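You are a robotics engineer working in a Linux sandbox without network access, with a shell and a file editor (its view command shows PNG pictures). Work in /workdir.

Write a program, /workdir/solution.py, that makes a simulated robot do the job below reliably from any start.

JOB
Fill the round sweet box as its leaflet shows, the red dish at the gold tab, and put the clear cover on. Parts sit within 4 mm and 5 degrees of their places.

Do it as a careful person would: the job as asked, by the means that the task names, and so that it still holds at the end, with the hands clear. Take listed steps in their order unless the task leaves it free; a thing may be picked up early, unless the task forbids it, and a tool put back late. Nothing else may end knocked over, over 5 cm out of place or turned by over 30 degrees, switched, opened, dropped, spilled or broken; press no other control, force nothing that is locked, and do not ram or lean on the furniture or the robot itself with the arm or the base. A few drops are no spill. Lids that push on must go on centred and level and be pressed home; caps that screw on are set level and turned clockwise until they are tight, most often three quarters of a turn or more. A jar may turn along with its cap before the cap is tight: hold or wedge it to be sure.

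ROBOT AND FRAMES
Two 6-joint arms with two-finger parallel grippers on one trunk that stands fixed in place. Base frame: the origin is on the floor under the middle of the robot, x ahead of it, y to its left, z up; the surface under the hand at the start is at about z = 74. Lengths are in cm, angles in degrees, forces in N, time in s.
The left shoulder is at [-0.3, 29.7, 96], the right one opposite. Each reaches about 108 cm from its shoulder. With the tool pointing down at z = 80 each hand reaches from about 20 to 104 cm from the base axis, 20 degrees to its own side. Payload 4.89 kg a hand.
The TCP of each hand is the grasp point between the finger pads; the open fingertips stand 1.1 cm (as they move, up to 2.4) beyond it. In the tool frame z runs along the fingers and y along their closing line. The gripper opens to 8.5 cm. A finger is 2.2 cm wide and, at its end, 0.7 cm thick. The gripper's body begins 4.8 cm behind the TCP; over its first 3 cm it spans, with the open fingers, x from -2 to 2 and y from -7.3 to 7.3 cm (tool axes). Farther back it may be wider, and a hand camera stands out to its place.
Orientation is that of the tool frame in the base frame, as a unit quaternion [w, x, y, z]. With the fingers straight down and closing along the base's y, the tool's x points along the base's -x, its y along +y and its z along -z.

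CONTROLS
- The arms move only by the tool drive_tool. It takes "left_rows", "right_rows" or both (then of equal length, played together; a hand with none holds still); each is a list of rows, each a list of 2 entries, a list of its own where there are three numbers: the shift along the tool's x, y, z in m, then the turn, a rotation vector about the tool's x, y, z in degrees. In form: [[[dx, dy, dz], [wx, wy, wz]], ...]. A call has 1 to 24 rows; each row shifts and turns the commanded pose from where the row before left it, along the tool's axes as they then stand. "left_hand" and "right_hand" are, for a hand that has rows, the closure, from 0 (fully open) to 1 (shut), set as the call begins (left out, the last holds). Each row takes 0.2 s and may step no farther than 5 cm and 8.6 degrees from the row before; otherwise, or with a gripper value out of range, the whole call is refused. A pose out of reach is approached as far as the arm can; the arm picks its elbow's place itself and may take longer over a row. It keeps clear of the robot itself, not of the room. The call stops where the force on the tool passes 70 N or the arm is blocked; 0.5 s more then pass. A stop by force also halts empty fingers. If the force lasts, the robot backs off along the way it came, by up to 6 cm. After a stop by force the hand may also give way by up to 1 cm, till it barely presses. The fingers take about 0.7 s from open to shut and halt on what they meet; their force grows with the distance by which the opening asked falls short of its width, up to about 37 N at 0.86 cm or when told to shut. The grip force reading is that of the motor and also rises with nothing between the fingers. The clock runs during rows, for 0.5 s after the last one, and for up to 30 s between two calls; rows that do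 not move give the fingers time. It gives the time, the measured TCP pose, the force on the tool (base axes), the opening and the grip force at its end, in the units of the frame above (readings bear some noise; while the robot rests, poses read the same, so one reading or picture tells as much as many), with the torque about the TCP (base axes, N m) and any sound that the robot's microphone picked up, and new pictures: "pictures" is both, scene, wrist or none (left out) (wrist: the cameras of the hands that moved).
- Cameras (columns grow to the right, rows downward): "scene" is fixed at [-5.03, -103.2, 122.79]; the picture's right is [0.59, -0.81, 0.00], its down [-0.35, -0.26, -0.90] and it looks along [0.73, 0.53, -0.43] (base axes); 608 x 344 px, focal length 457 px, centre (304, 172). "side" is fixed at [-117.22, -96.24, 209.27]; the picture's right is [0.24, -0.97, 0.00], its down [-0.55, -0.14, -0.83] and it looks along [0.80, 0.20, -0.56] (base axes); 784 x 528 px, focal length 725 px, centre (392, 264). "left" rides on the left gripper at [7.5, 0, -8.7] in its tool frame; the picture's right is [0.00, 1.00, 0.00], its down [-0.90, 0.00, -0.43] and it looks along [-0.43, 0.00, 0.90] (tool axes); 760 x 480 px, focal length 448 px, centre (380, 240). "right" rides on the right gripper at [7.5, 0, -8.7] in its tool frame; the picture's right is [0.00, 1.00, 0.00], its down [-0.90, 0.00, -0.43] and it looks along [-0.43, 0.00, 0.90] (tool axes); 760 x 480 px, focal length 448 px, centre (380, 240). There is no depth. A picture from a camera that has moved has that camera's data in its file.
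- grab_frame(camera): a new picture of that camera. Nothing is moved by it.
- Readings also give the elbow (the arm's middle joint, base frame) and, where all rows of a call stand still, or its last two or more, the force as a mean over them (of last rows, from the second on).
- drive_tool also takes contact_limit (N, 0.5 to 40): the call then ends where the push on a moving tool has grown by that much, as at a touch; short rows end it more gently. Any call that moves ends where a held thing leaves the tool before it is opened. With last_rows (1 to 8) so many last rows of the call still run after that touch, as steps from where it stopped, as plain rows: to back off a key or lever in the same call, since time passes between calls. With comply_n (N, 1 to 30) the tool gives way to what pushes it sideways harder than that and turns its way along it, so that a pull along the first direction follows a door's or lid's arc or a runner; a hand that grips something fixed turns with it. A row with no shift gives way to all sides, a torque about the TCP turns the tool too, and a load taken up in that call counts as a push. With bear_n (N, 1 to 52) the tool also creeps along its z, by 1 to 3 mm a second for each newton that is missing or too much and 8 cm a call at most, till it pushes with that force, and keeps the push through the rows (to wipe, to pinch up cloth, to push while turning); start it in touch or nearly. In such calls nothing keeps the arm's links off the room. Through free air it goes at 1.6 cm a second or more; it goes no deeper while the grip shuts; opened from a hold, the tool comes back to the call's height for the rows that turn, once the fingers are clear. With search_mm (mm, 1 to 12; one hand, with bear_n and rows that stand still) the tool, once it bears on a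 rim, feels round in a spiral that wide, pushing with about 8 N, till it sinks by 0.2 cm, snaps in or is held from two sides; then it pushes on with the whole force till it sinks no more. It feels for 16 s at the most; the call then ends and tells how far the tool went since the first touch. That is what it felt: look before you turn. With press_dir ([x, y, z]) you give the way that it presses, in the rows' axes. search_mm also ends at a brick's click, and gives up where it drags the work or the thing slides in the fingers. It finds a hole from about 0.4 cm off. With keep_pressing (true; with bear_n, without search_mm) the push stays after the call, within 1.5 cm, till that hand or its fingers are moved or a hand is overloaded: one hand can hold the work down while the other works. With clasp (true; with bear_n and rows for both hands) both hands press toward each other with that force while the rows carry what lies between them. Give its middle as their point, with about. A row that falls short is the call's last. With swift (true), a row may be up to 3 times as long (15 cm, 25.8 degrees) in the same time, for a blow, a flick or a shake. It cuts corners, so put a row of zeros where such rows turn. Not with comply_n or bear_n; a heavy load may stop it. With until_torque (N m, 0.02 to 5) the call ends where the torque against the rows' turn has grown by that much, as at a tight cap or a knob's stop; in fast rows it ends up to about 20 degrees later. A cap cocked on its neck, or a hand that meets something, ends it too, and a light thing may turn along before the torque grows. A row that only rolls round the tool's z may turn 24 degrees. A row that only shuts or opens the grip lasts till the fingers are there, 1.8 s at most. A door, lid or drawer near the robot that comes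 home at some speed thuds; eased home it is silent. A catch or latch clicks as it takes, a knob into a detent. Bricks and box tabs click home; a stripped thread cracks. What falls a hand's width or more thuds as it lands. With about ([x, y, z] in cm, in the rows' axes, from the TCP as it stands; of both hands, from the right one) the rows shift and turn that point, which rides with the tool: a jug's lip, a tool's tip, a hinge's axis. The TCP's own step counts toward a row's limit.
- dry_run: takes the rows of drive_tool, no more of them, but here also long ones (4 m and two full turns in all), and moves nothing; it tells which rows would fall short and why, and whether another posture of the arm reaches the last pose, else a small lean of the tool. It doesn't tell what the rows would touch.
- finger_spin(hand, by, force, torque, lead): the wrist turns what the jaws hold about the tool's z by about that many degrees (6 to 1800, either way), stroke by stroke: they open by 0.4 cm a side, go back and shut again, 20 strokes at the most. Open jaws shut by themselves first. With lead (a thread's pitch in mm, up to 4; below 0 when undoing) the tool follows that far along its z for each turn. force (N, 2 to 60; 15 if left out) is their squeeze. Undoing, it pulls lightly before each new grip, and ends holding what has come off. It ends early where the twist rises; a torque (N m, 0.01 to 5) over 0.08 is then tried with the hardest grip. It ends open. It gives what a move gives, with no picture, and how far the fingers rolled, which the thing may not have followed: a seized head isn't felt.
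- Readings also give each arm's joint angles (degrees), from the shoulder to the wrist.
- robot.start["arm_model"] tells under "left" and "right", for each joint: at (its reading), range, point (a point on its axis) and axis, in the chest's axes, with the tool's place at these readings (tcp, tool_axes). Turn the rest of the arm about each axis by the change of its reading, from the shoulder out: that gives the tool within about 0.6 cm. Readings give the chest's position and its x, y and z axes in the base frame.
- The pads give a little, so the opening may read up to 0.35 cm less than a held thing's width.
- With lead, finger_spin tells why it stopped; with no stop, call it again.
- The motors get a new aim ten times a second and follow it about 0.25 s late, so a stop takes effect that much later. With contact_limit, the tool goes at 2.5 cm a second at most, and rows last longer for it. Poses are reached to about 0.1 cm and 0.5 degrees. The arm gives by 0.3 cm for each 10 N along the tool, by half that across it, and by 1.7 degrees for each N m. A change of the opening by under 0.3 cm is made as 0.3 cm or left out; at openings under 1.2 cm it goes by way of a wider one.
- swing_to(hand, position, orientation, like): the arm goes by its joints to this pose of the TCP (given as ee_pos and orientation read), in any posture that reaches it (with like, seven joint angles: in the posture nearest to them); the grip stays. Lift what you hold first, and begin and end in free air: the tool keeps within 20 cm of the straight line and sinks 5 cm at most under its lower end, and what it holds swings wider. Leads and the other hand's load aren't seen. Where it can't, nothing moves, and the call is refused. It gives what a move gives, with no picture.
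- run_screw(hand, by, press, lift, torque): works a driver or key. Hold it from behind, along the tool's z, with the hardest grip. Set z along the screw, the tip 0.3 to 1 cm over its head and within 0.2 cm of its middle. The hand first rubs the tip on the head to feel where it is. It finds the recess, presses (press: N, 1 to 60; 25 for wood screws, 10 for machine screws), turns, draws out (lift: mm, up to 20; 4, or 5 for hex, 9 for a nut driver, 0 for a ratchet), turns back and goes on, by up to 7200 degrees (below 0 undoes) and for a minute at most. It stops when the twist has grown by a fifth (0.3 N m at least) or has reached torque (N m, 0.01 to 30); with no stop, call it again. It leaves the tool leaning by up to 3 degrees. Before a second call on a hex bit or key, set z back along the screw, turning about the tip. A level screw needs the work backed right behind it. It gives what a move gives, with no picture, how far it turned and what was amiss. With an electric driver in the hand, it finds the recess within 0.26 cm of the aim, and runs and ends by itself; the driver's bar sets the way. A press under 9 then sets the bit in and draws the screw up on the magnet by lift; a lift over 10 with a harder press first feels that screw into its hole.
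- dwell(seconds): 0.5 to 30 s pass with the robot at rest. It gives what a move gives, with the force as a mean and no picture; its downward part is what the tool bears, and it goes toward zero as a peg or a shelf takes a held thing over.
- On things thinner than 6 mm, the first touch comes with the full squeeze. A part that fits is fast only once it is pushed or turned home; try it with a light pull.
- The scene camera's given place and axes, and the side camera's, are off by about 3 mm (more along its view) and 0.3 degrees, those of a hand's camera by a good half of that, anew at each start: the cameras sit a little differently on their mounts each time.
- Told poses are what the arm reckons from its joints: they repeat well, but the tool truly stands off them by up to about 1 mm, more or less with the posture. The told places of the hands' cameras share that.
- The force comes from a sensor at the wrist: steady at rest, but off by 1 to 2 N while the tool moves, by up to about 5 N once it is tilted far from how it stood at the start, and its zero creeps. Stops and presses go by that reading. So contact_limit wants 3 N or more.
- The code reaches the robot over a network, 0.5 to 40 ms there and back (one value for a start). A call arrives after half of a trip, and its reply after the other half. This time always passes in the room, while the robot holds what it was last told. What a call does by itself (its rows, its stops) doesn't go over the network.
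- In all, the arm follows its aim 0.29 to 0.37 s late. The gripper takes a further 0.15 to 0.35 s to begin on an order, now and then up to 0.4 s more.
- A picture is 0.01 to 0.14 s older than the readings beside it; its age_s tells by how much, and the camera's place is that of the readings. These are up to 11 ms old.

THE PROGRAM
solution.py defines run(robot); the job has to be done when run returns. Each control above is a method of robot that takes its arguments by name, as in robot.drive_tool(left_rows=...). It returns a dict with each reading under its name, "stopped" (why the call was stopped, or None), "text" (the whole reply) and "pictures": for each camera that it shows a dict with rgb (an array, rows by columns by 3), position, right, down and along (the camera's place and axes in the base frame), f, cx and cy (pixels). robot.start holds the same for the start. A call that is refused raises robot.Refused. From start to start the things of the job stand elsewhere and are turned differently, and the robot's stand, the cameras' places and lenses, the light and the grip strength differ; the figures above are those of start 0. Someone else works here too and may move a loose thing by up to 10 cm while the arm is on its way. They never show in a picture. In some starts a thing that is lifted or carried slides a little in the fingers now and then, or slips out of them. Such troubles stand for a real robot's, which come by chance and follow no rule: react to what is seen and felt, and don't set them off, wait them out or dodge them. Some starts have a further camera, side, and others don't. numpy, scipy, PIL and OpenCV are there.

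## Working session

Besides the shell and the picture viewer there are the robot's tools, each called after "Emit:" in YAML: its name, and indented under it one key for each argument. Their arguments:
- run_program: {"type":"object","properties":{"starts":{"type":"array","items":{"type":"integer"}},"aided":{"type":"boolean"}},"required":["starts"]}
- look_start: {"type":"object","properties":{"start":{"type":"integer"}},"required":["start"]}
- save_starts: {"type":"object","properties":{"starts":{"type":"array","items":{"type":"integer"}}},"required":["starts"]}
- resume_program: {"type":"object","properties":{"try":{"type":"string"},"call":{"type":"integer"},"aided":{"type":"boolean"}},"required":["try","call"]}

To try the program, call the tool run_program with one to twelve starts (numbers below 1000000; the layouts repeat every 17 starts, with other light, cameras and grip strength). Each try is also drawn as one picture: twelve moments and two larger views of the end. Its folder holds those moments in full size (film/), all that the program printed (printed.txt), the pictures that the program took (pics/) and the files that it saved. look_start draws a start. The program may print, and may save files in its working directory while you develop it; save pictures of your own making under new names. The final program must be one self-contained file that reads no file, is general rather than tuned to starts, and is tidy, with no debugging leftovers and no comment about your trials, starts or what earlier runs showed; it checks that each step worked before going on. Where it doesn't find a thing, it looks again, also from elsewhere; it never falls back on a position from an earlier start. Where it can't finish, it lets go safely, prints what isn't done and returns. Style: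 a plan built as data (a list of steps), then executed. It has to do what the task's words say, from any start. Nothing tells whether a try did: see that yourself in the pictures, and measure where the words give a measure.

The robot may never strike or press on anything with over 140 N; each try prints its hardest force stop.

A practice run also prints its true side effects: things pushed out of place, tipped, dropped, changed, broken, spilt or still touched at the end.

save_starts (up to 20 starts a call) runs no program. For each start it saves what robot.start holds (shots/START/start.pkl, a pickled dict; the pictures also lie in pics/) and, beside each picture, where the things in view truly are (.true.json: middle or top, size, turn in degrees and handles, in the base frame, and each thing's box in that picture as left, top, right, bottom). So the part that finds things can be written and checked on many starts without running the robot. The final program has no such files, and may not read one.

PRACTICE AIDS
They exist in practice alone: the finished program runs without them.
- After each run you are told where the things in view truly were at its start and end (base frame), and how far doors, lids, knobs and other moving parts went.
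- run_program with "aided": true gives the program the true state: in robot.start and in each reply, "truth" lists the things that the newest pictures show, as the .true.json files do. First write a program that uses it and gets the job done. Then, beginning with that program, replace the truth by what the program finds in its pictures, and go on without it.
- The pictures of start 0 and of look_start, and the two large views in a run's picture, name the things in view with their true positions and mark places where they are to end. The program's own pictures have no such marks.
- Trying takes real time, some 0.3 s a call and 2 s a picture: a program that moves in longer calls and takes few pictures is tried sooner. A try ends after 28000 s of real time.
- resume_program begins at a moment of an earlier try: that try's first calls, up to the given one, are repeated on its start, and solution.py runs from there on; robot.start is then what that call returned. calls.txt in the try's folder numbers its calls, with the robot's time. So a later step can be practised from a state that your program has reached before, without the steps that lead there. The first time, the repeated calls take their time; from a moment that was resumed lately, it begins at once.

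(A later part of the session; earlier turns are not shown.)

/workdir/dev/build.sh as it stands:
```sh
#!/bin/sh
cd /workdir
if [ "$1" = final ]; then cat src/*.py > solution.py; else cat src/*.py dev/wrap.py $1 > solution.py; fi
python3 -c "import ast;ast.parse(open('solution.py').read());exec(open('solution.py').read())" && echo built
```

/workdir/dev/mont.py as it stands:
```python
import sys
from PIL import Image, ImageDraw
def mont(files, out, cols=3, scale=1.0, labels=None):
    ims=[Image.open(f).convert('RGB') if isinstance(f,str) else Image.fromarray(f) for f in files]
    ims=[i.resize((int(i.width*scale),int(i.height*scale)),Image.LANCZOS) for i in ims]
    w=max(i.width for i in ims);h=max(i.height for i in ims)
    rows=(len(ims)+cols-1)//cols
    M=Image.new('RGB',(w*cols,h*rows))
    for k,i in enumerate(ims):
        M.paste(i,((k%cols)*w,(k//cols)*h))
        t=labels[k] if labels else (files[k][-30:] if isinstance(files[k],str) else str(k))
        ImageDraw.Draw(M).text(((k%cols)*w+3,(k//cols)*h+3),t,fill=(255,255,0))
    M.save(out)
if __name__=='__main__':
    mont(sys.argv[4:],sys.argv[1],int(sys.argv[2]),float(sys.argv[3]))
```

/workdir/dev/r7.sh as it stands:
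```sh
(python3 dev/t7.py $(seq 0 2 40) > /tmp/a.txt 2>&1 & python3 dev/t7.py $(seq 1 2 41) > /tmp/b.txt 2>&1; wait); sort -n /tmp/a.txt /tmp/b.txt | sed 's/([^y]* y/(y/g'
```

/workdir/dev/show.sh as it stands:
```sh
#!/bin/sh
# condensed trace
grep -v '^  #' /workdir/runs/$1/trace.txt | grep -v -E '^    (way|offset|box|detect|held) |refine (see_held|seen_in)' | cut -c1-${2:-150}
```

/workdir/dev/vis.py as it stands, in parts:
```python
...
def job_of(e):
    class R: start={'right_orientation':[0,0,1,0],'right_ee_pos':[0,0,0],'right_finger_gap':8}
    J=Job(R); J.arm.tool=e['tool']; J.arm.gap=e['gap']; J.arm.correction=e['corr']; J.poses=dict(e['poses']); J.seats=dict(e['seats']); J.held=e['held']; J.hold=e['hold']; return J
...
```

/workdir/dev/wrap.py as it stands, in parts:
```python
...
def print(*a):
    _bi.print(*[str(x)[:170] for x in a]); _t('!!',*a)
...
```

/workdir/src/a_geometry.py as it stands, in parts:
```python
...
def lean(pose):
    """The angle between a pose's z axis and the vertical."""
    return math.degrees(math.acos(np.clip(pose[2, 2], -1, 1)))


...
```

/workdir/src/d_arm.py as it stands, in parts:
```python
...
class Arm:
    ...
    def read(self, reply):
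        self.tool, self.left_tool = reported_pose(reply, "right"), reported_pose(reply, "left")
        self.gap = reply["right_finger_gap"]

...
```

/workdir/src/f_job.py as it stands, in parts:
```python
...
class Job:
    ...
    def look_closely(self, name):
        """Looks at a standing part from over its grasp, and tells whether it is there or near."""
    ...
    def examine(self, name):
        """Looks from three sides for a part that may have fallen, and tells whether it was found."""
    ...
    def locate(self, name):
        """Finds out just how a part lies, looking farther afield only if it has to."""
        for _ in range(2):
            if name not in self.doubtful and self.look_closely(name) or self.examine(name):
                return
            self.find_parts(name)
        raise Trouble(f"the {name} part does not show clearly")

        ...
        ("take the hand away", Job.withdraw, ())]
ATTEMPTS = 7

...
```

```bash
cd /workdir; sed -i "s/class R: start={'right_orientation':\[0,0,1,0\],/class R: start={'left_orientation':[0,0,1,0],'left_ee_pos':[0,0,0],'right_orientation':[0,0,1,0],/" dev/vis.py; time sh dev/r7.sh | cut -c1-110
```

```text
0 orange 20 OK  0.08 (y-17.1 l20.4) s0.83 a0.93 n374 | next   8s
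1 red 90 OK  0.16 (y125.4 l90.2) s0.57 a0.83 n190 | next   8s
2 yellow 90 OK  0.18 (y12.1 l89.8) s0.59 a0.77 n243 | next (y-151.8 l90.8) s0.53 a0.69 n169  7s
3 green 90 OK  0.09 (y105.6 l89.9) s0.60 a0.92 n288 | next (y-74.3 l90.1) s0.49 a0.58 n222 good 7s
4 cover 14 OK  0.11 (y-112.1 l14.0) s0.78 a0.96 n355 | next   1s
5 yellow 0 OK  0.10 (y-117.9 l0.4) s0.76 a0.88 n338 | next (y116.6 l0.7) s0.59 a0.52 n189 good 7s
6 green 0 OK  0.10 (y83.2 l0.3) s0.74 a0.94 n376 | next   7s
7 pot 90 OK  0.23 (y107.2 l93.2) s0.54 a0.61 n161 | next (y-116.4 l83.5) s0.48 a0.58 n210  7s
8 orange 90 OK  0.14 (y96.6 l89.9) s0.52 a0.80 n214 | next   7s
9 blue 5 OK  0.12 (y-22.3 l4.8) s0.74 a0.94 n333 | next   7s
10 cover 8 OK  0.21 (y91.9 l8.4) s0.75 a0.98 n325 | next   1s
11 blue 90 OK  0.07 (y-70.7 l89.4) s0.54 a0.92 n151 | next (y-70.8 l91.2) s0.52 a0.82 n200 good 7s
12 yellow 61 OK  0.15 (y-60.2 l61.1) s0.64 a0.81 n365 | next (y50.9 l61.1) s0.48 a0.64 n286 good 7s
13 pot 0 OK  0.18 (y22.1 l0.3) s0.80 a0.95 n305 | next (y157.2 l179.7) s0.63 a0.67 n157  4s
14 pink 90 OK  0.19 (y-24.6 l90.8) s0.39 a0.64 n221 | next (y171.1 l87.4) s0.30 a0.41 n121  15s
15 red 90 OK  0.09 (y90.3 l89.8) s0.59 a0.92 n226 | next (y-89.4 l89.9) s0.51 a0.72 n183 good 7s
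16 cover 8 OK  0.14 (y-87.2 l7.9) s0.80 a0.97 n313 | next   1s
17 red 0 OK  0.16 (y-44.6 l0.2) s0.57 a0.97 n304 | next (y-43.3 l23.3) s0.49 a0.52 n202  7s
18 red 0 OK  0.12 (y-46.3 l0.4) s0.57 a0.96 n304 | next (y-46.3 l19.9) s0.52 a0.64 n247  7s
19 cover 0 BAD 0.70 (y89.5 l7.0) s0.41 a0.63 n45 | next (y-177.3 l25.3) s0.38 a0.53 n35  1s
20 green 9 OK  0.05 (y127.9 l9.7) s0.72 a0.79 n306 | next (y128.6 l5.5) s0.66 a0.53 n209 good 7s
21 orange 90 OK  0.19 (y172.4 l89.5) s0.59 a0.76 n175 | next (y70.7 l89.8) s0.46 a0.59 n135  7s
22 red 90 OK  0.17 (y-144.2 l89.8) s0.59 a0.85 n254 | next (y-117.5 l89.8) s0.53 a0.65 n205 good 7s
23 red 90 OK  0.20 (y-61.2 l90.1) s0.53 a0.83 n260 | next (y63.5 l90.8) s0.48 a0.60 n187 good 7s
24 orange 58 OK  0.13 (y-78.4 l58.3) s0.66 a0.82 n298 | next   7s
25 green 90 OK  0.08 (y149.7 l90.1) s0.59 a0.85 n205 | next (y142.7 l89.9) s0.52 a0.68 n159 good 7s
real	1m23.367s
user	2m44.298s
sys	0m0.206s
```

Emit:
run_program:
  starts: [103,104,105,117,118,115]

```text
start 103: the program ran to its end; ended at 395 s after 194 calls; force stops 0; side effects: none; picture: runs/014_start103/film.png
truly, at the start (base frame, cm): round enamel box middle [62.6, -55.3, 75.1], turned -136.0 degrees; red sweet dish middle [37.2, -54.9, 75.9], turned -34.0 degrees; orange sweet dish middle [79.5, -30.5, 75.9], turned 111.0 degrees; yellow sweet dish middle [84.1, -40.6, 75.9], turned -24.0 degrees; green sweet dish middle [63.1, -30.7, 75.9], turned 56.0 degrees; blue sweet dish middle [32.0, -63.8, 75.9], turned -15.0 degrees; purple sweet dish middle [94.7, -34.9, 75.9], turned -13.0 degrees; pink sweet dish middle [70.8, -38.9, 75.9], turned 43.0 degrees; white centre pot middle [83.3, -16.7, 76.6], turned 11.0 degrees; clear cover middle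 [46.8, -75.8, 78.3], turned -133.0 degrees
truly, at the end (base frame, cm): round enamel box middle [62.6, -55.3, 75.1], turned -136.0 degrees; red sweet dish middle [58.8, -51.2, 76.6], turned -136.0 degrees; orange sweet dish middle [56.9, -56.5, 76.6], turned -84.0 degrees; yellow sweet dish middle [59.6, -61.2, 76.6], turned -33.0 degrees; green sweet dish middle [65.2, -62.0, 76.6], turned 18.0 degrees; blue sweet dish middle [69.3, -58.3, 76.6], turned 70.0 degrees; purple sweet dish middle [68.7, -52.7, 76.6], turned 121.0 degrees; pink sweet dish middle [64.1, -49.6, 76.6], turned 172.0 degrees; white centre pot middle [63.3, -56.0, 77.3], turned 11.0 degrees; clear cover middle [63.3, -55.9, 79.0], turned -133.0 degrees; sweet box leaflet middle [85.3, -72.9, 87.3], turned -127.0 degrees
put the yellow dish in: the yellow part is no longer between the fingers
The box is filled and covered.

start 104: the program ran to its end; ended at 519 s after 235 calls; force stops 0; side effects: none; picture: runs/014_start104/film.png
truly, at the start (base frame, cm): round enamel box middle [64.3, -54.8, 75.1], turned 44.0 degrees; red sweet dish middle [32.1, -60.9, 75.9], turned 122.0 degrees; orange sweet dish middle [82.4, -23.7, 75.9], turned -157.0 degrees; yellow sweet dish middle [85.3, -39.8, 75.9], turned 175.0 degrees; green sweet dish middle [64.9, -28.8, 75.9], turned -103.0 degrees; blue sweet dish middle [23.2, -66.0, 75.9], turned 32.0 degrees; purple sweet dish middle [99.1, -31.6, 75.9], turned -19.0 degrees; pink sweet dish middle [71.9, -39.7, 75.9], turned -40.0 degrees; white centre pot middle [71.2, -17.9, 76.6], turned -56.0 degrees; clear cover middle [46.0, -73.7, 78.3], turned 144.0 degrees; spray bottle trigger middle [14.5, -103.5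, 102.5], turned to -0.0 degrees (shut 0.0, open 20.0); spray bottle middle [17.7, -105.4, 93.5], turned -30.0 degrees
truly, at the end (base frame, cm): round enamel box middle [64.3, -54.8, 75.1], turned 44.0 degrees; red sweet dish middle [68.1, -58.7, 76.6], turned 45.0 degrees; orange sweet dish middle [70.0, -53.5, 76.6], turned 95.0 degrees; yellow sweet dish middle [67.1, -48.8, 76.6], turned 147.0 degrees; green sweet dish middle [61.7, -48.1, 76.6], turned -162.0 degrees; blue sweet dish middle [57.7, -52.1, 76.6], turned -110.0 degrees; purple sweet dish middle [58.3, -57.5, 76.6], turned -59.0 degrees; pink sweet dish middle [62.9, -60.5, 76.6], turned -7.0 degrees; white centre pot middle [63.7, -54.2, 77.3], turned -50.0 degrees; clear cover middle [63.7, -54.2, 79.0], turned 145.0 degrees; sweet box leaflet middle [85.0, -71.5, 87.3], turned -142.0 degrees
truly, parts that move: spray bottle trigger turns from 0 (shut) to 20 (open) degrees: -0 at the start, -0 to -0 on the way, -0 at the end
put the orange dish in: stopped in row 9 (right hand): the held thing left the tool; the commanded pose is now the measured one
put the pot in the middle: stopped in row 7 (right hand): the held thing left the tool; the commanded pose is now the measured one
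The box is filled and covered.

start 105: the program ran to its end; ended at 433 s after 194 calls; force stops 0; side effects: none; picture: runs/014_start105/film.png
truly, at the start (base frame, cm): round enamel box middle [60.9, -64.2, 75.1], turned -140.0 degrees; red sweet dish middle [37.1, -61.7, 75.9], turned 102.0 degrees; orange sweet dish middle [89.4, -28.9, 75.9], turned -71.0 degrees; yellow sweet dish middle [87.5, -51.9, 75.9], turned -104.0 degrees; green sweet dish middle [66.0, -34.0, 75.9], turned -14.0 degrees; blue sweet dish middle [27.2, -72.6, 75.9], turned 174.0 degrees; purple sweet dish middle [80.3, -38.5, 75.9], turned 116.0 degrees; pink sweet dish middle [71.4, -45.4, 75.9], turned -90.0 degrees; white centre pot middle [75.7, -24.9, 76.6], turned 35.0 degrees; clear cover middle [40.2, -83.6, 78.3], turned -137.0 degrees; price scale plug middle [4.5, -90.3, 89.0], turned -45.0 degrees; spray bottle middle [17.7, -112.4, 93.5], turned -30.0 degrees
truly, at the end (base frame, cm): round enamel box middle [60.9, -64.2, 75.1], turned -140.0 degrees; red sweet dish middle [57.4, -60.0, 76.6], turned -140.0 degrees; orange sweet dish middle [55.0, -65.1, 76.6], turned -89.0 degrees; yellow sweet dish middle [57.5, -70.0, 76.6], turned -37.0 degrees; green sweet dish middle [63.0, -71.1, 76.6], turned 14.0 degrees; blue sweet dish middle [67.3, -67.5, 76.6], turned 66.0 degrees; purple sweet dish middle [67.1, -62.0, 76.6], turned 117.0 degrees; pink sweet dish middle [62.8, -58.7, 76.6], turned 169.0 degrees; white centre pot middle [61.4, -64.9, 77.3], turned 35.0 degrees; clear cover middle [61.4, -65.0, 79.0], turned -137.0 degrees; sweet box leaflet middle [84.2, -81.0, 87.3], turned -130.0 degrees
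The box is filled and covered.

start 117: the program ran to its end; ended at 632 s after 274 calls; force stops 0; side effects: none; picture: runs/014_start117/film.png
truly, at the start (base frame, cm): round enamel box middle [64.2, -54.3, 75.1], turned -135.0 degrees; red sweet dish middle [40.3, -56.2, 75.9], turned -173.0 degrees; orange sweet dish middle [84.9, -29.6, 75.9], turned -145.0 degrees; yellow sweet dish middle [84.0, -51.4, 75.9], turned 126.0 degrees; green sweet dish middle [58.4, -32.2, 75.9], turned -147.0 degrees; blue sweet dish middle [33.9, -64.9, 75.9], turned -62.0 degrees; purple sweet dish middle [87.7, -40.7, 75.9], turned -117.0 degrees; pink sweet dish middle [72.3, -39.1, 75.9], turned -134.0 degrees; white centre pot middle [72.2, -25.5, 76.6], turned -158.0 degrees; clear cover middle [47.5, -75.6, 78.3], turned -45.0 degrees; sweet box leaflet middle [87.1, -71.9, 87.3], turned -137.0 degrees
truly, at the end (base frame, cm): round enamel box middle [64.2, -54.3, 75.1], turned -135.0 degrees; red sweet dish middle [60.3, -50.5, 76.6], turned -135.0 degrees; orange sweet dish middle [58.5, -55.7, 76.6], turned -83.0 degrees; yellow sweet dish middle [61.4, -60.4, 76.6], turned -32.0 degrees; green sweet dish middle [67.1, -61.0, 76.6], turned 19.0 degrees; blue sweet dish middle [70.9, -57.0, 76.6], turned 70.0 degrees; purple sweet dish middle [70.2, -51.5, 76.6], turned 123.0 degrees; pink sweet dish middle [65.5, -48.6, 76.6], turned 174.0 degrees; white centre pot middle [64.8, -55.0, 77.3], turned -158.0 degrees; clear cover middle [64.9, -55.0, 79.0], turned -45.0 degrees; sweet box leaflet middle [87.1, -71.9, 87.3], turned -137.0 degrees
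put the purple dish in: stopped in row 8 (right hand): the held thing left the tool; the commanded pose is now the measured one
put the blue dish in: stopped in row 8 (right hand): the held thing left the tool; the commanded pose is now the measured one
put the blue dish in: stopped in row 9 (right hand): the held thing left the tool; the commanded pose is now the measured one
put the blue dish in: stopped in row 9 (right hand): the held thing left the tool; the commanded pose is now the measured one
The box is filled and covered.

start 118: the program ran to its end; ended at 606 s after 282 calls; force stops 0; side effects: none; picture: runs/014_start118/film.png
truly, at the start (base frame, cm): round enamel box middle [63.6, -53.9, 75.1], turned -53.0 degrees; red sweet dish middle [38.0, -56.0, 75.9], turned -31.0 degrees; orange sweet dish middle [82.9, -31.4, 75.9], turned 139.0 degrees; yellow sweet dish middle [84.2, -47.5, 75.9], turned -98.0 degrees; green sweet dish middle [57.8, -33.2, 75.9], turned -153.0 degrees; blue sweet dish middle [31.4, -63.1, 75.9], turned 28.0 degrees; purple sweet dish middle [90.6, -27.1, 75.9], turned 147.0 degrees; pink sweet dish middle [74.1, -34.4, 75.9], turned 130.0 degrees; white centre pot middle [70.8, -23.2, 76.6], turned 159.0 degrees; clear cover middle [44.7, -82.8, 78.3], turned -115.0 degrees; sweet box leaflet middle [88.6, -70.0, 87.3], turned -134.0 degrees
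truly, at the end (base frame, cm): round enamel box middle [63.6, -53.9, 75.1], turned -53.0 degrees; red sweet dish middle [59.3, -57.2, 76.6], turned -53.0 degrees; orange sweet dish middle [64.2, -59.7, 76.6], turned -1.0 degrees; yellow sweet dish middle [69.3, -57.5, 76.6], turned 51.0 degrees; green sweet dish middle [70.6, -52.0, 76.6], turned 102.0 degrees; blue sweet dish middle [67.3, -47.6, 76.6], turned 153.0 degrees; purple sweet dish middle [61.7, -47.5, 76.6], turned -155.0 degrees; pink sweet dish middle [58.1, -51.8, 76.6], turned -104.0 degrees; white centre pot middle [64.4, -53.3, 77.3], turned 158.0 degrees; clear cover middle [64.4, -53.3, 79.0], turned -117.0 degrees; sweet box leaflet middle [88.6, -70.0, 87.3], turned -134.0 degrees
truly, parts that move: spray bottle trigger turns from 0 (shut) to 20 (open) degrees: -0 at the start, -0 to -0 on the way, -0 at the end
put the yellow dish in: the fingers touched something on their way to the yellow part
put the yellow dish in: stopped in row 8 (right hand): the held thing left the tool; the commanded pose is now the measured one
put the yellow dish in: stopped in row 10 (right hand): the held thing left the tool; the commanded pose is now the measured one
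put the red dish in: stopped in row 7 (right hand): the held thing left the tool; the commanded pose is now the measured one
put the cover on: stopped in row 10 (right hand): the held thing left the tool; the commanded pose is now the measured one
The box is filled and covered.

start 115: the program ran to its end; ended at 407 s after 187 calls; force stops 0; side effects: none; picture: runs/014_start115/film.png
truly, at the start (base frame, cm): round enamel box middle [62.3, -53.1, 75.1], turned -135.0 degrees; red sweet dish middle [46.5, -60.4, 75.9], turned -142.0 degrees; orange sweet dish middle [83.8, -28.6, 75.9], turned -106.0 degrees; yellow sweet dish middle [82.3, -46.5, 75.9], turned -84.0 degrees; green sweet dish middle [66.6, -26.1, 75.9], turned 77.0 degrees; blue sweet dish middle [31.5, -62.8, 75.9], turned -107.0 degrees; purple sweet dish middle [88.0, -38.4, 75.9], turned 46.0 degrees; pink sweet dish middle [72.7, -35.0, 75.9], turned 75.0 degrees; white centre pot middle [92.4, -22.0, 76.6], turned 76.0 degrees; clear cover middle [42.5, -80.1, 78.3], turned -47.0 degrees
truly, at the end (base frame, cm): round enamel box middle [62.3, -53.1, 75.1], turned -135.0 degrees; red sweet dish middle [58.5, -49.2, 76.6], turned -135.0 degrees; orange sweet dish middle [56.4, -54.3, 76.6], turned -83.0 degrees; yellow sweet dish middle [59.6, -59.1, 76.6], turned -32.0 degrees; green sweet dish middle [65.0, -59.8, 76.6], turned 19.0 degrees; blue sweet dish middle [69.0, -55.9, 76.6], turned 71.0 degrees; purple sweet dish middle [68.4, -50.4, 76.6], turned 122.0 degrees; pink sweet dish middle [63.7, -47.4, 76.6], turned 174.0 degrees; white centre pot middle [62.9, -53.8, 77.3], turned 78.0 degrees; clear cover middle [63.0, -53.7, 79.0], turned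 -47.0 degrees; sweet box leaflet middle [86.0, -76.3, 87.3], turned -135.0 degrees
The box is filled and covered.
```

```bash
cd /workdir; ls runs/014_start117; cat runs/014_start117/printed.txt | cut -c1-200 | tail -8; for r in 104 117 118; do echo "--- $r"; grep -B2 -A0 'left the tool' runs/014_start$r/trace.txt | grep -v '^!!' | cut -c1-150; done
```

```text
calls.txt
film
film.png
log.pkl
pics
printed.txt
solution.py
trace.txt
put the purple dish in: stopped in row 8 (right hand): the held thing left the tool; the commanded pose is now the measured one
put the blue dish in: stopped in row 8 (right hand): the held thing left the tool; the commanded pose is now the measured one
put the blue dish in: stopped in row 9 (right hand): the held thing left the tool; the commanded pose is now the measured one
put the blue dish in: stopped in row 9 (right hand): the held thing left the tool; the commanded pose is now the measured one
The box is filled and covered.
--- 104
    way [[8.0, 2.0], [7.0, -13.0]] 6.0
  #46 t106.0 n8  p[82.21, -23.73, 84.01] q6 -19.1 F[0.2, -0.5, -1.6] g5.55 
  #47 t108.3 n19  p[82.68, -39.92, 84.16] q6 15.5 F[0.4, -0.7, -0.4] g0.28 stopped in row 9 (right hand): the held thing left the tool; the commanded 
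--
  #188 t419.2 n2 {'right_hand': 1.0} p[71.13, -17.94, 80.13] q6 -5.4 F[-0.4, -1.1, -0.5] g1.8 
    way [[-10.0, -13.0], [4.0, 28.0]] 6.0
  #189 t420.9 n8  p[71.11, -17.92, 85.81] q6 -5.4 F[-0.5, -1.4, -1.6] g0.0 stopped in row 7 (right hand): the held thing left the tool; the commanded 
--- 117
  #100 t225.2 n2 {'right_hand': 1.0} p[87.82, -40.75, 78.2] q6 -71.6 F[-0.1, 0.4, -0.3] g5.57 
    way [[2.0, 2.0], [-2.0, -4.0]] 6.0
  #101 t227.1 n8  p[87.77, -40.73, 84.1] q6 -71.5 F[0.3, 0.1, -0.3] g4.0 stopped in row 8 (right hand): the held thing left the tool; the commanded po
--
  #138 t310.3 n2 {'right_hand': 1.0} p[33.97, -65.08, 78.09] q6 0.5 F[0.9, 0.7, 0.1] g5.57 
    way [[32.0, 42.0], [29.0, 34.0]] 6.0
  #139 t312.3 n9  p[33.99, -65.09, 83.7] q6 0.5 F[0.7, 0.3, -0.4] g3.56 stopped in row 8 (right hand): the held thing left the tool; the commanded pos
--
  #157 t357.5 n2 {'right_hand': 1.0} p[34.37, -63.96, 78.13] q6 1.1 F[-0.1, 1.1, 2.8] g5.57 
    way [[31.0, 41.0], [29.0, 34.0]] 6.0
  #158 t359.6 n9  p[34.33, -63.94, 84.11] q6 1.1 F[0.5, 1.2, -1.0] g4.48 stopped in row 9 (right hand): the held thing left the tool; the commanded po
--
    way [[31.0, 40.0], [28.0, 33.0]] 6.0
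  #177 t406.5 n8  p[35.15, -63.87, 84.07] q6 -5.7 F[0.4, 0.7, -1.0] g5.57 
  #178 t408.8 n19  p[47.76, -51.91, 83.97] q6 -15.1 F[0.2, 0.7, -0.1] g0.84 stopped in row 9 (right hand): the held thing left the tool; the commanded
--- 118
  #39 t100.6 n2 {'right_hand': 1.0} p[89.63, -45.52, 78.1] q6 88.1 F[0.6, -0.5, -0.2] g5.56 
    way [[-11.0, -8.0], [10.0, -1.0]] 5.2
  #40 t102.4 n8  p[89.6, -45.53, 83.36] q6 88.1 F[0.2, 0.0, -0.7] g4.48 stopped in row 8 (right hand): the held thing left the tool; the commanded pos
--
    way [[-11.0, -8.0], [10.0, -1.0]] 5.2
  #60 t148.6 n8  p[89.51, -45.5, 83.32] q6 88.0 F[0.0, 0.0, -1.3] g5.56 
  #61 t151.0 n24  p[79.53, -53.77, 83.41] q6 24.1 F[0.5, 0.4, -0.5] g3.8 stopped in row 10 (right hand): the held thing left the tool; the commanded p
--
  #113 t260.2 n2 {'right_hand': 1.0} p[37.99, -56.04, 78.14] q6 -15.3 F[0.5, 0.0, 0.1] g5.56 
    way [[1.0, -1.0], [1.0, 0.0]] 6.0
  #114 t262.0 n9  p[37.99, -56.06, 83.49] q6 -15.3 F[0.7, 0.6, -0.6] g4.08 stopped in row 7 (right hand): the held thing left the tool; the commanded 
--
    way [[1.0, 0.0], [-1.0, -0.0]] 7.4
  #242 t518.2 n10  p[44.75, -82.73, 90.39] q6 -0.3 F[-0.1, -0.3, -2.6] g2.64 
  #243 t520.5 n18  p[55.32, -67.01, 90.38] q6 19.0 F[0.4, 0.3, -0.3] g0.0 stopped in row 10 (right hand): the held thing left the tool; the commanded 
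```

```bash
cd /workdir; cat > dev/check.py <<'E'
# stdin: one line a try: start, box x y yaw, seven dishes (red..pink) x y yaw, pot x y, cover x y
import sys,numpy as np
d=lambda a:np.array([np.cos(np.radians(a)),np.sin(np.radians(a))])
for line in sys.stdin:
    v=np.array(line.split(),float)
    if not len(v): continue
    assert len(v)==29,(v[0],len(v))
    c=v[1:3]-0.9*d(v[3]-90); D=v[4:25].reshape(7,3)
    e=[np.linalg.norm(D[k,:2]-c-6.42*d(v[3]-90+k*360/7)) for k in range(7)]
    a=[abs((D[k,2]-v[3]-k*360/7+180)%360-180) for k in range(7)]
    p,q=np.linalg.norm(v[25:27]-c),np.linalg.norm(v[27:29]-c)
    print(int(v[0]),f'dish {max(e)*10:.1f} mm {max(a):.1f} deg; pot {p*10:.1f}; cover {q*10:.1f}','OK' if max(*e,p,q)<.4 and max(a)<5 else 'BAD')
E
python3 dev/check.py <<'E'
103 62.6 -55.3 -136 58.8 -51.2 -136 56.9 -56.5 -84 59.6 -61.2 -33 65.2 -62.0 18 69.3 -58.3 70 68.7 -52.7 121 64.1 -49.6 172 63.3 -56.0 63.3 -55.9
104 64.3 -54.8 44 68.1 -58.7 45 70.0 -53.5 95 67.1 -48.8 147 61.7 -48.1 -162 57.7 -52.1 -110 58.3 -57.5 -59 62.9 -60.5 -7 63.7 -54.2 63.7 -54.2
105 60.9 -64.2 -140 57.4 -60.0 -140 55.0 -65.1 -89 57.5 -70.0 -37 63.0 -71.1 14 67.3 -67.5 66 67.1 -62.0 117 62.8 -58.7 169 61.4 -64.9 61.4 -65.0
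117 64.2 -54.3 -135 60.3 -50.5 -135 58.5 -55.7 -83 61.4 -60.4 -32 67.1 -61.0 19 70.9 -57.0 70 70.2 -51.5 123 65.5 -48.6 174 64.8 -55.0 64.9 -55.0
118 63.6 -53.9 -53 59.3 -57.2 -53 64.2 -59.7 -1 69.3 -57.5 51 70.6 -52.0 102 67.3 -47.6 153 61.7 -47.5 -155 58.1 -51.8 -104 64.4 -53.3 64.4 -53.3
115 62.3 -53.1 -135 58.5 -49.2 -135 56.4 -54.3 -83 59.6 -59.1 -32 65.0 -59.8 19 69.0 -55.9 71 68.4 -50.4 122 63.7 -47.4 174 62.9 -53.8 63.0 -53.7
E
sh dev/show.sh 014_start118 130 | sed -n 1,75p
```

```text
103 dish 1.7 mm 0.6 deg; pot 0.9; cover 0.9 OK
104 dish 1.8 mm 1.0 deg; pot 0.5; cover 0.5 OK
105 dish 1.1 mm 0.4 deg; pot 0.8; cover 1.4 OK
117 dish 1.4 mm 0.9 deg; pot 0.7; cover 0.9 OK
118 dish 1.1 mm 1.1 deg; pot 1.0; cover 1.0 OK
115 dish 2.2 mm 0.6 deg; pot 0.7; cover 0.7 OK
== draw the left hand back cpu 0
== find the box and its tab cpu 0
    calib [-0.054  0.246 -0.134  0.058  0.087  0.049] (64.37,-53.29,74.00 y-142.6 l0.0)  0.18
== find the parts cpu 2
== put the yellow dish in cpu 19
    grasp yellow grip 0 pitch 0 lean 0
    grasp yellow grip 0 pitch 0 lean 0
!! put the yellow dish in: the fingers touched something on their way to the yellow part
    grasp yellow grip 0 pitch 0 lean 0
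    grasp yellow grip 0 pitch 0 lean 0
    grasp yellow grip 0 pitch 0 lean 0
      refine pick (89.62,-45.50,74.00 y170.2 l0.0) s0.81 a0.87 n117
!! put the yellow dish in: stopped in row 8 (right hand): the held thing left the tool; the commanded pose is now the measured one
    anyhow yellow (89.53,-45.47,74.01 y170.2 l0.5) s0.67 a0.96 n385 centre [ 89.5 -45.5  75.9] true None
    grasp yellow grip 0 pitch 0 lean 0
      refine pick (89.56,-45.46,74.04 y170.6 l0.5) s0.81 a0.83 n111
!! put the yellow dish in: stopped in row 10 (right hand): the held thing left the tool; the commanded pose is now the measured on
    anyhow yellow (82.04,-51.63,74.00 y-144.8 l0.9) s0.72 a0.90 n381 centre [ 82.1 -51.6  75.9] true None
    grasp yellow grip 0 pitch 0 lean 1
      refine pick (82.07,-51.63,73.98 y-144.3 l0.9) s0.75 a0.87 n116
== put the orange dish in cpu 35
    grasp orange grip 0 pitch 0 lean 0
    grasp orange grip 0 pitch 0 lean 0
      refine pick (82.97,-31.36,74.02 y49.1 l0.0) s0.79 a0.75 n100
== put the red dish in cpu 36
    grasp red grip 0 pitch 0 lean 0
    grasp red grip 0 pitch 0 lean 0
      refine pick (38.07,-56.02,74.01 y-120.6 l0.0) s0.70 a0.79 n106
!! put the red dish in: stopped in row 7 (right hand): the held thing left the tool; the commanded pose is now the measured one
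    anyhow red (38.10,-55.52,74.08 y-126.3 l0.4) s0.69 a0.88 n377 centre [ 38.1 -55.5  76. ] true None
    grasp red grip 0 pitch 0 lean 0
      refine pick (38.10,-55.49,74.03 y-126.2 l0.4) s0.70 a0.84 n113
== put the pink dish in cpu 44
    grasp pink grip 0 pitch 0 lean 0
    grasp pink grip 0 pitch 0 lean 0
      refine pick (74.23,-34.37,74.01 y39.7 l0.0) s0.64 a0.79 n106
== put the purple dish in cpu 45
    grasp purple grip 0 pitch 0 lean 0
    grasp purple grip 0 pitch 0 lean 0
      refine pick (90.61,-27.00,73.99 y56.7 l0.0) s0.67 a0.82 n110
== put the blue dish in cpu 46
    grasp blue grip 0 pitch 0 lean 0
    grasp blue grip 0 pitch 0 lean 0
      refine pick (31.41,-63.15,74.03 y-62.5 l0.0) s0.73 a0.84 n113
== put the green dish in cpu 48
    grasp green grip 0 pitch 0 lean 0
    grasp green grip 0 pitch 0 lean 0
      refine pick (57.81,-33.11,74.01 y116.8 l0.0) s0.72 a0.85 n114
== check the ring of dishes cpu 49
== put the pot in the middle cpu 49
    grasp pot grip 0 pitch 0 lean 0
    grasp pot grip 0 pitch 0 lean 0
      refine pick (70.88,-23.17,74.02 y-0.0 l0.0) s0.72 a1.00 n53
== put the cover on cpu 50
    grasp cover grip 0 pitch 0 lean 0
    grasp cover grip 0 pitch 0 lean 0
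      refine pick (44.74,-82.74,74.06 y-0.0 l0.0) s0.74 a0.94 n93
!! put the cover on: stopped in row 10 (right hand): the held thing left the tool; the commanded pose is now the measured one
    anyhow cover (51.78,-71.93,74.05 y74.5 l0.3) s0.82 a0.96 n386 centre [ 51.8 -72.   78.4] true None
    anyhow cover (51.77,-71.91,74.06 y114.9 l0.1) s0.86 a0.97 n406 centre [ 51.8 -71.9  78.4] true None
    grasp cover grip 0 pitch 0 lean 0
      refine pick (51.81,-71.94,74.05 y114.9 l0.1) s0.74 a0.97 n96
== take the hand away cpu 54
!! The box is filled and covered.
```

View /workdir/runs/014_start118/film.png

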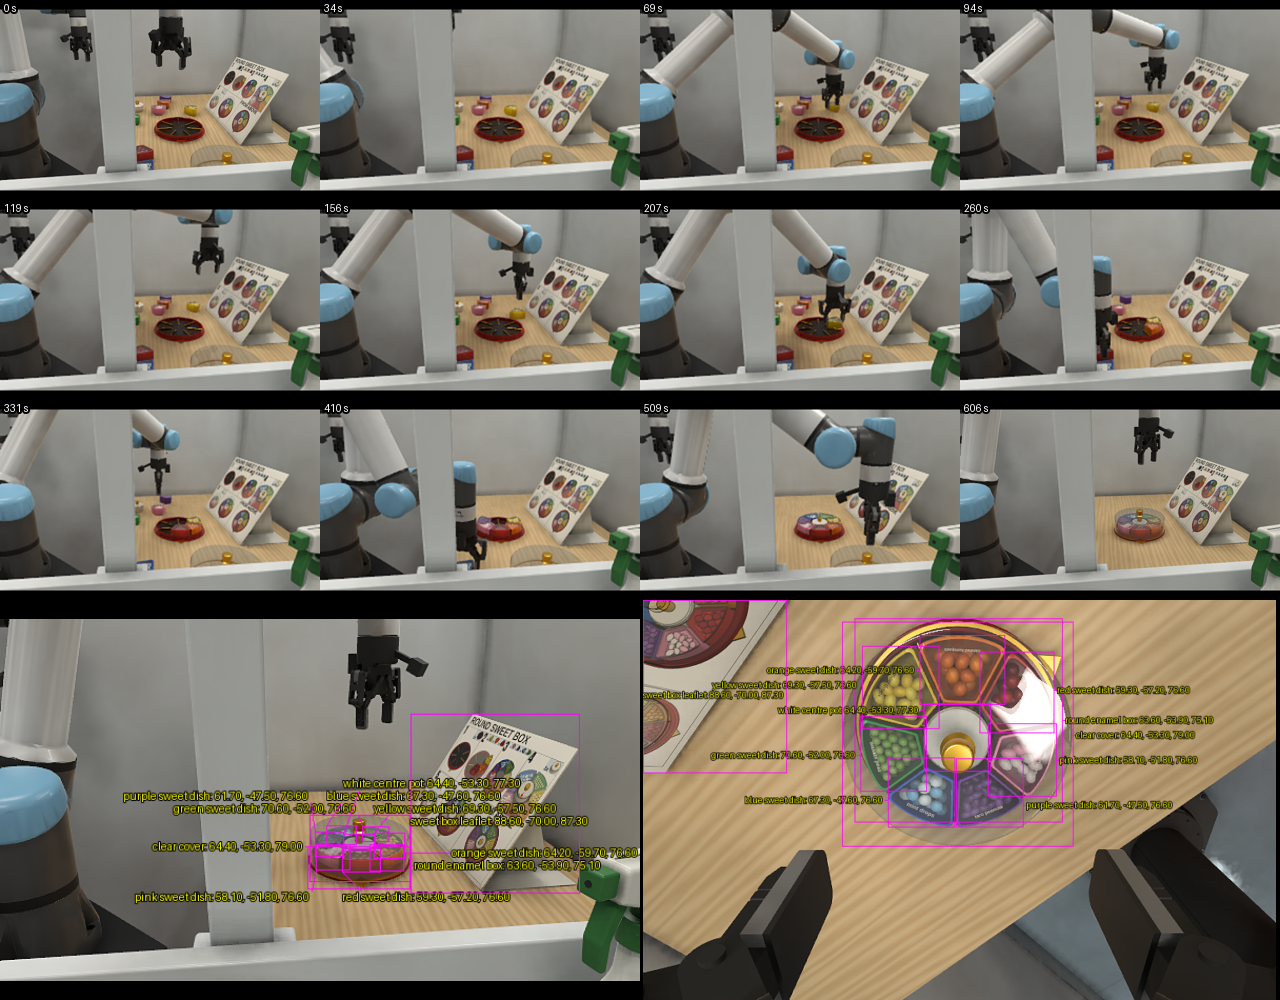

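```bash
cd /workdir; python3 - <<'E'
p='src/f_job.py'; s=open(p).read()
s=s.replace('''            if name not in self.doubtful and self.look_closely(name) or self.examine(name):
                return
''','''            standing = name not in self.doubtful and lean(self.poses[name]) < 3
            if standing and self.look_closely(name) or self.examine(name):
                return
''')
s=s.replace("ATTEMPTS = 7","ATTEMPTS = 10")
open(p,'w').write(s)
E
sh dev/build.sh
```

```text
built
```

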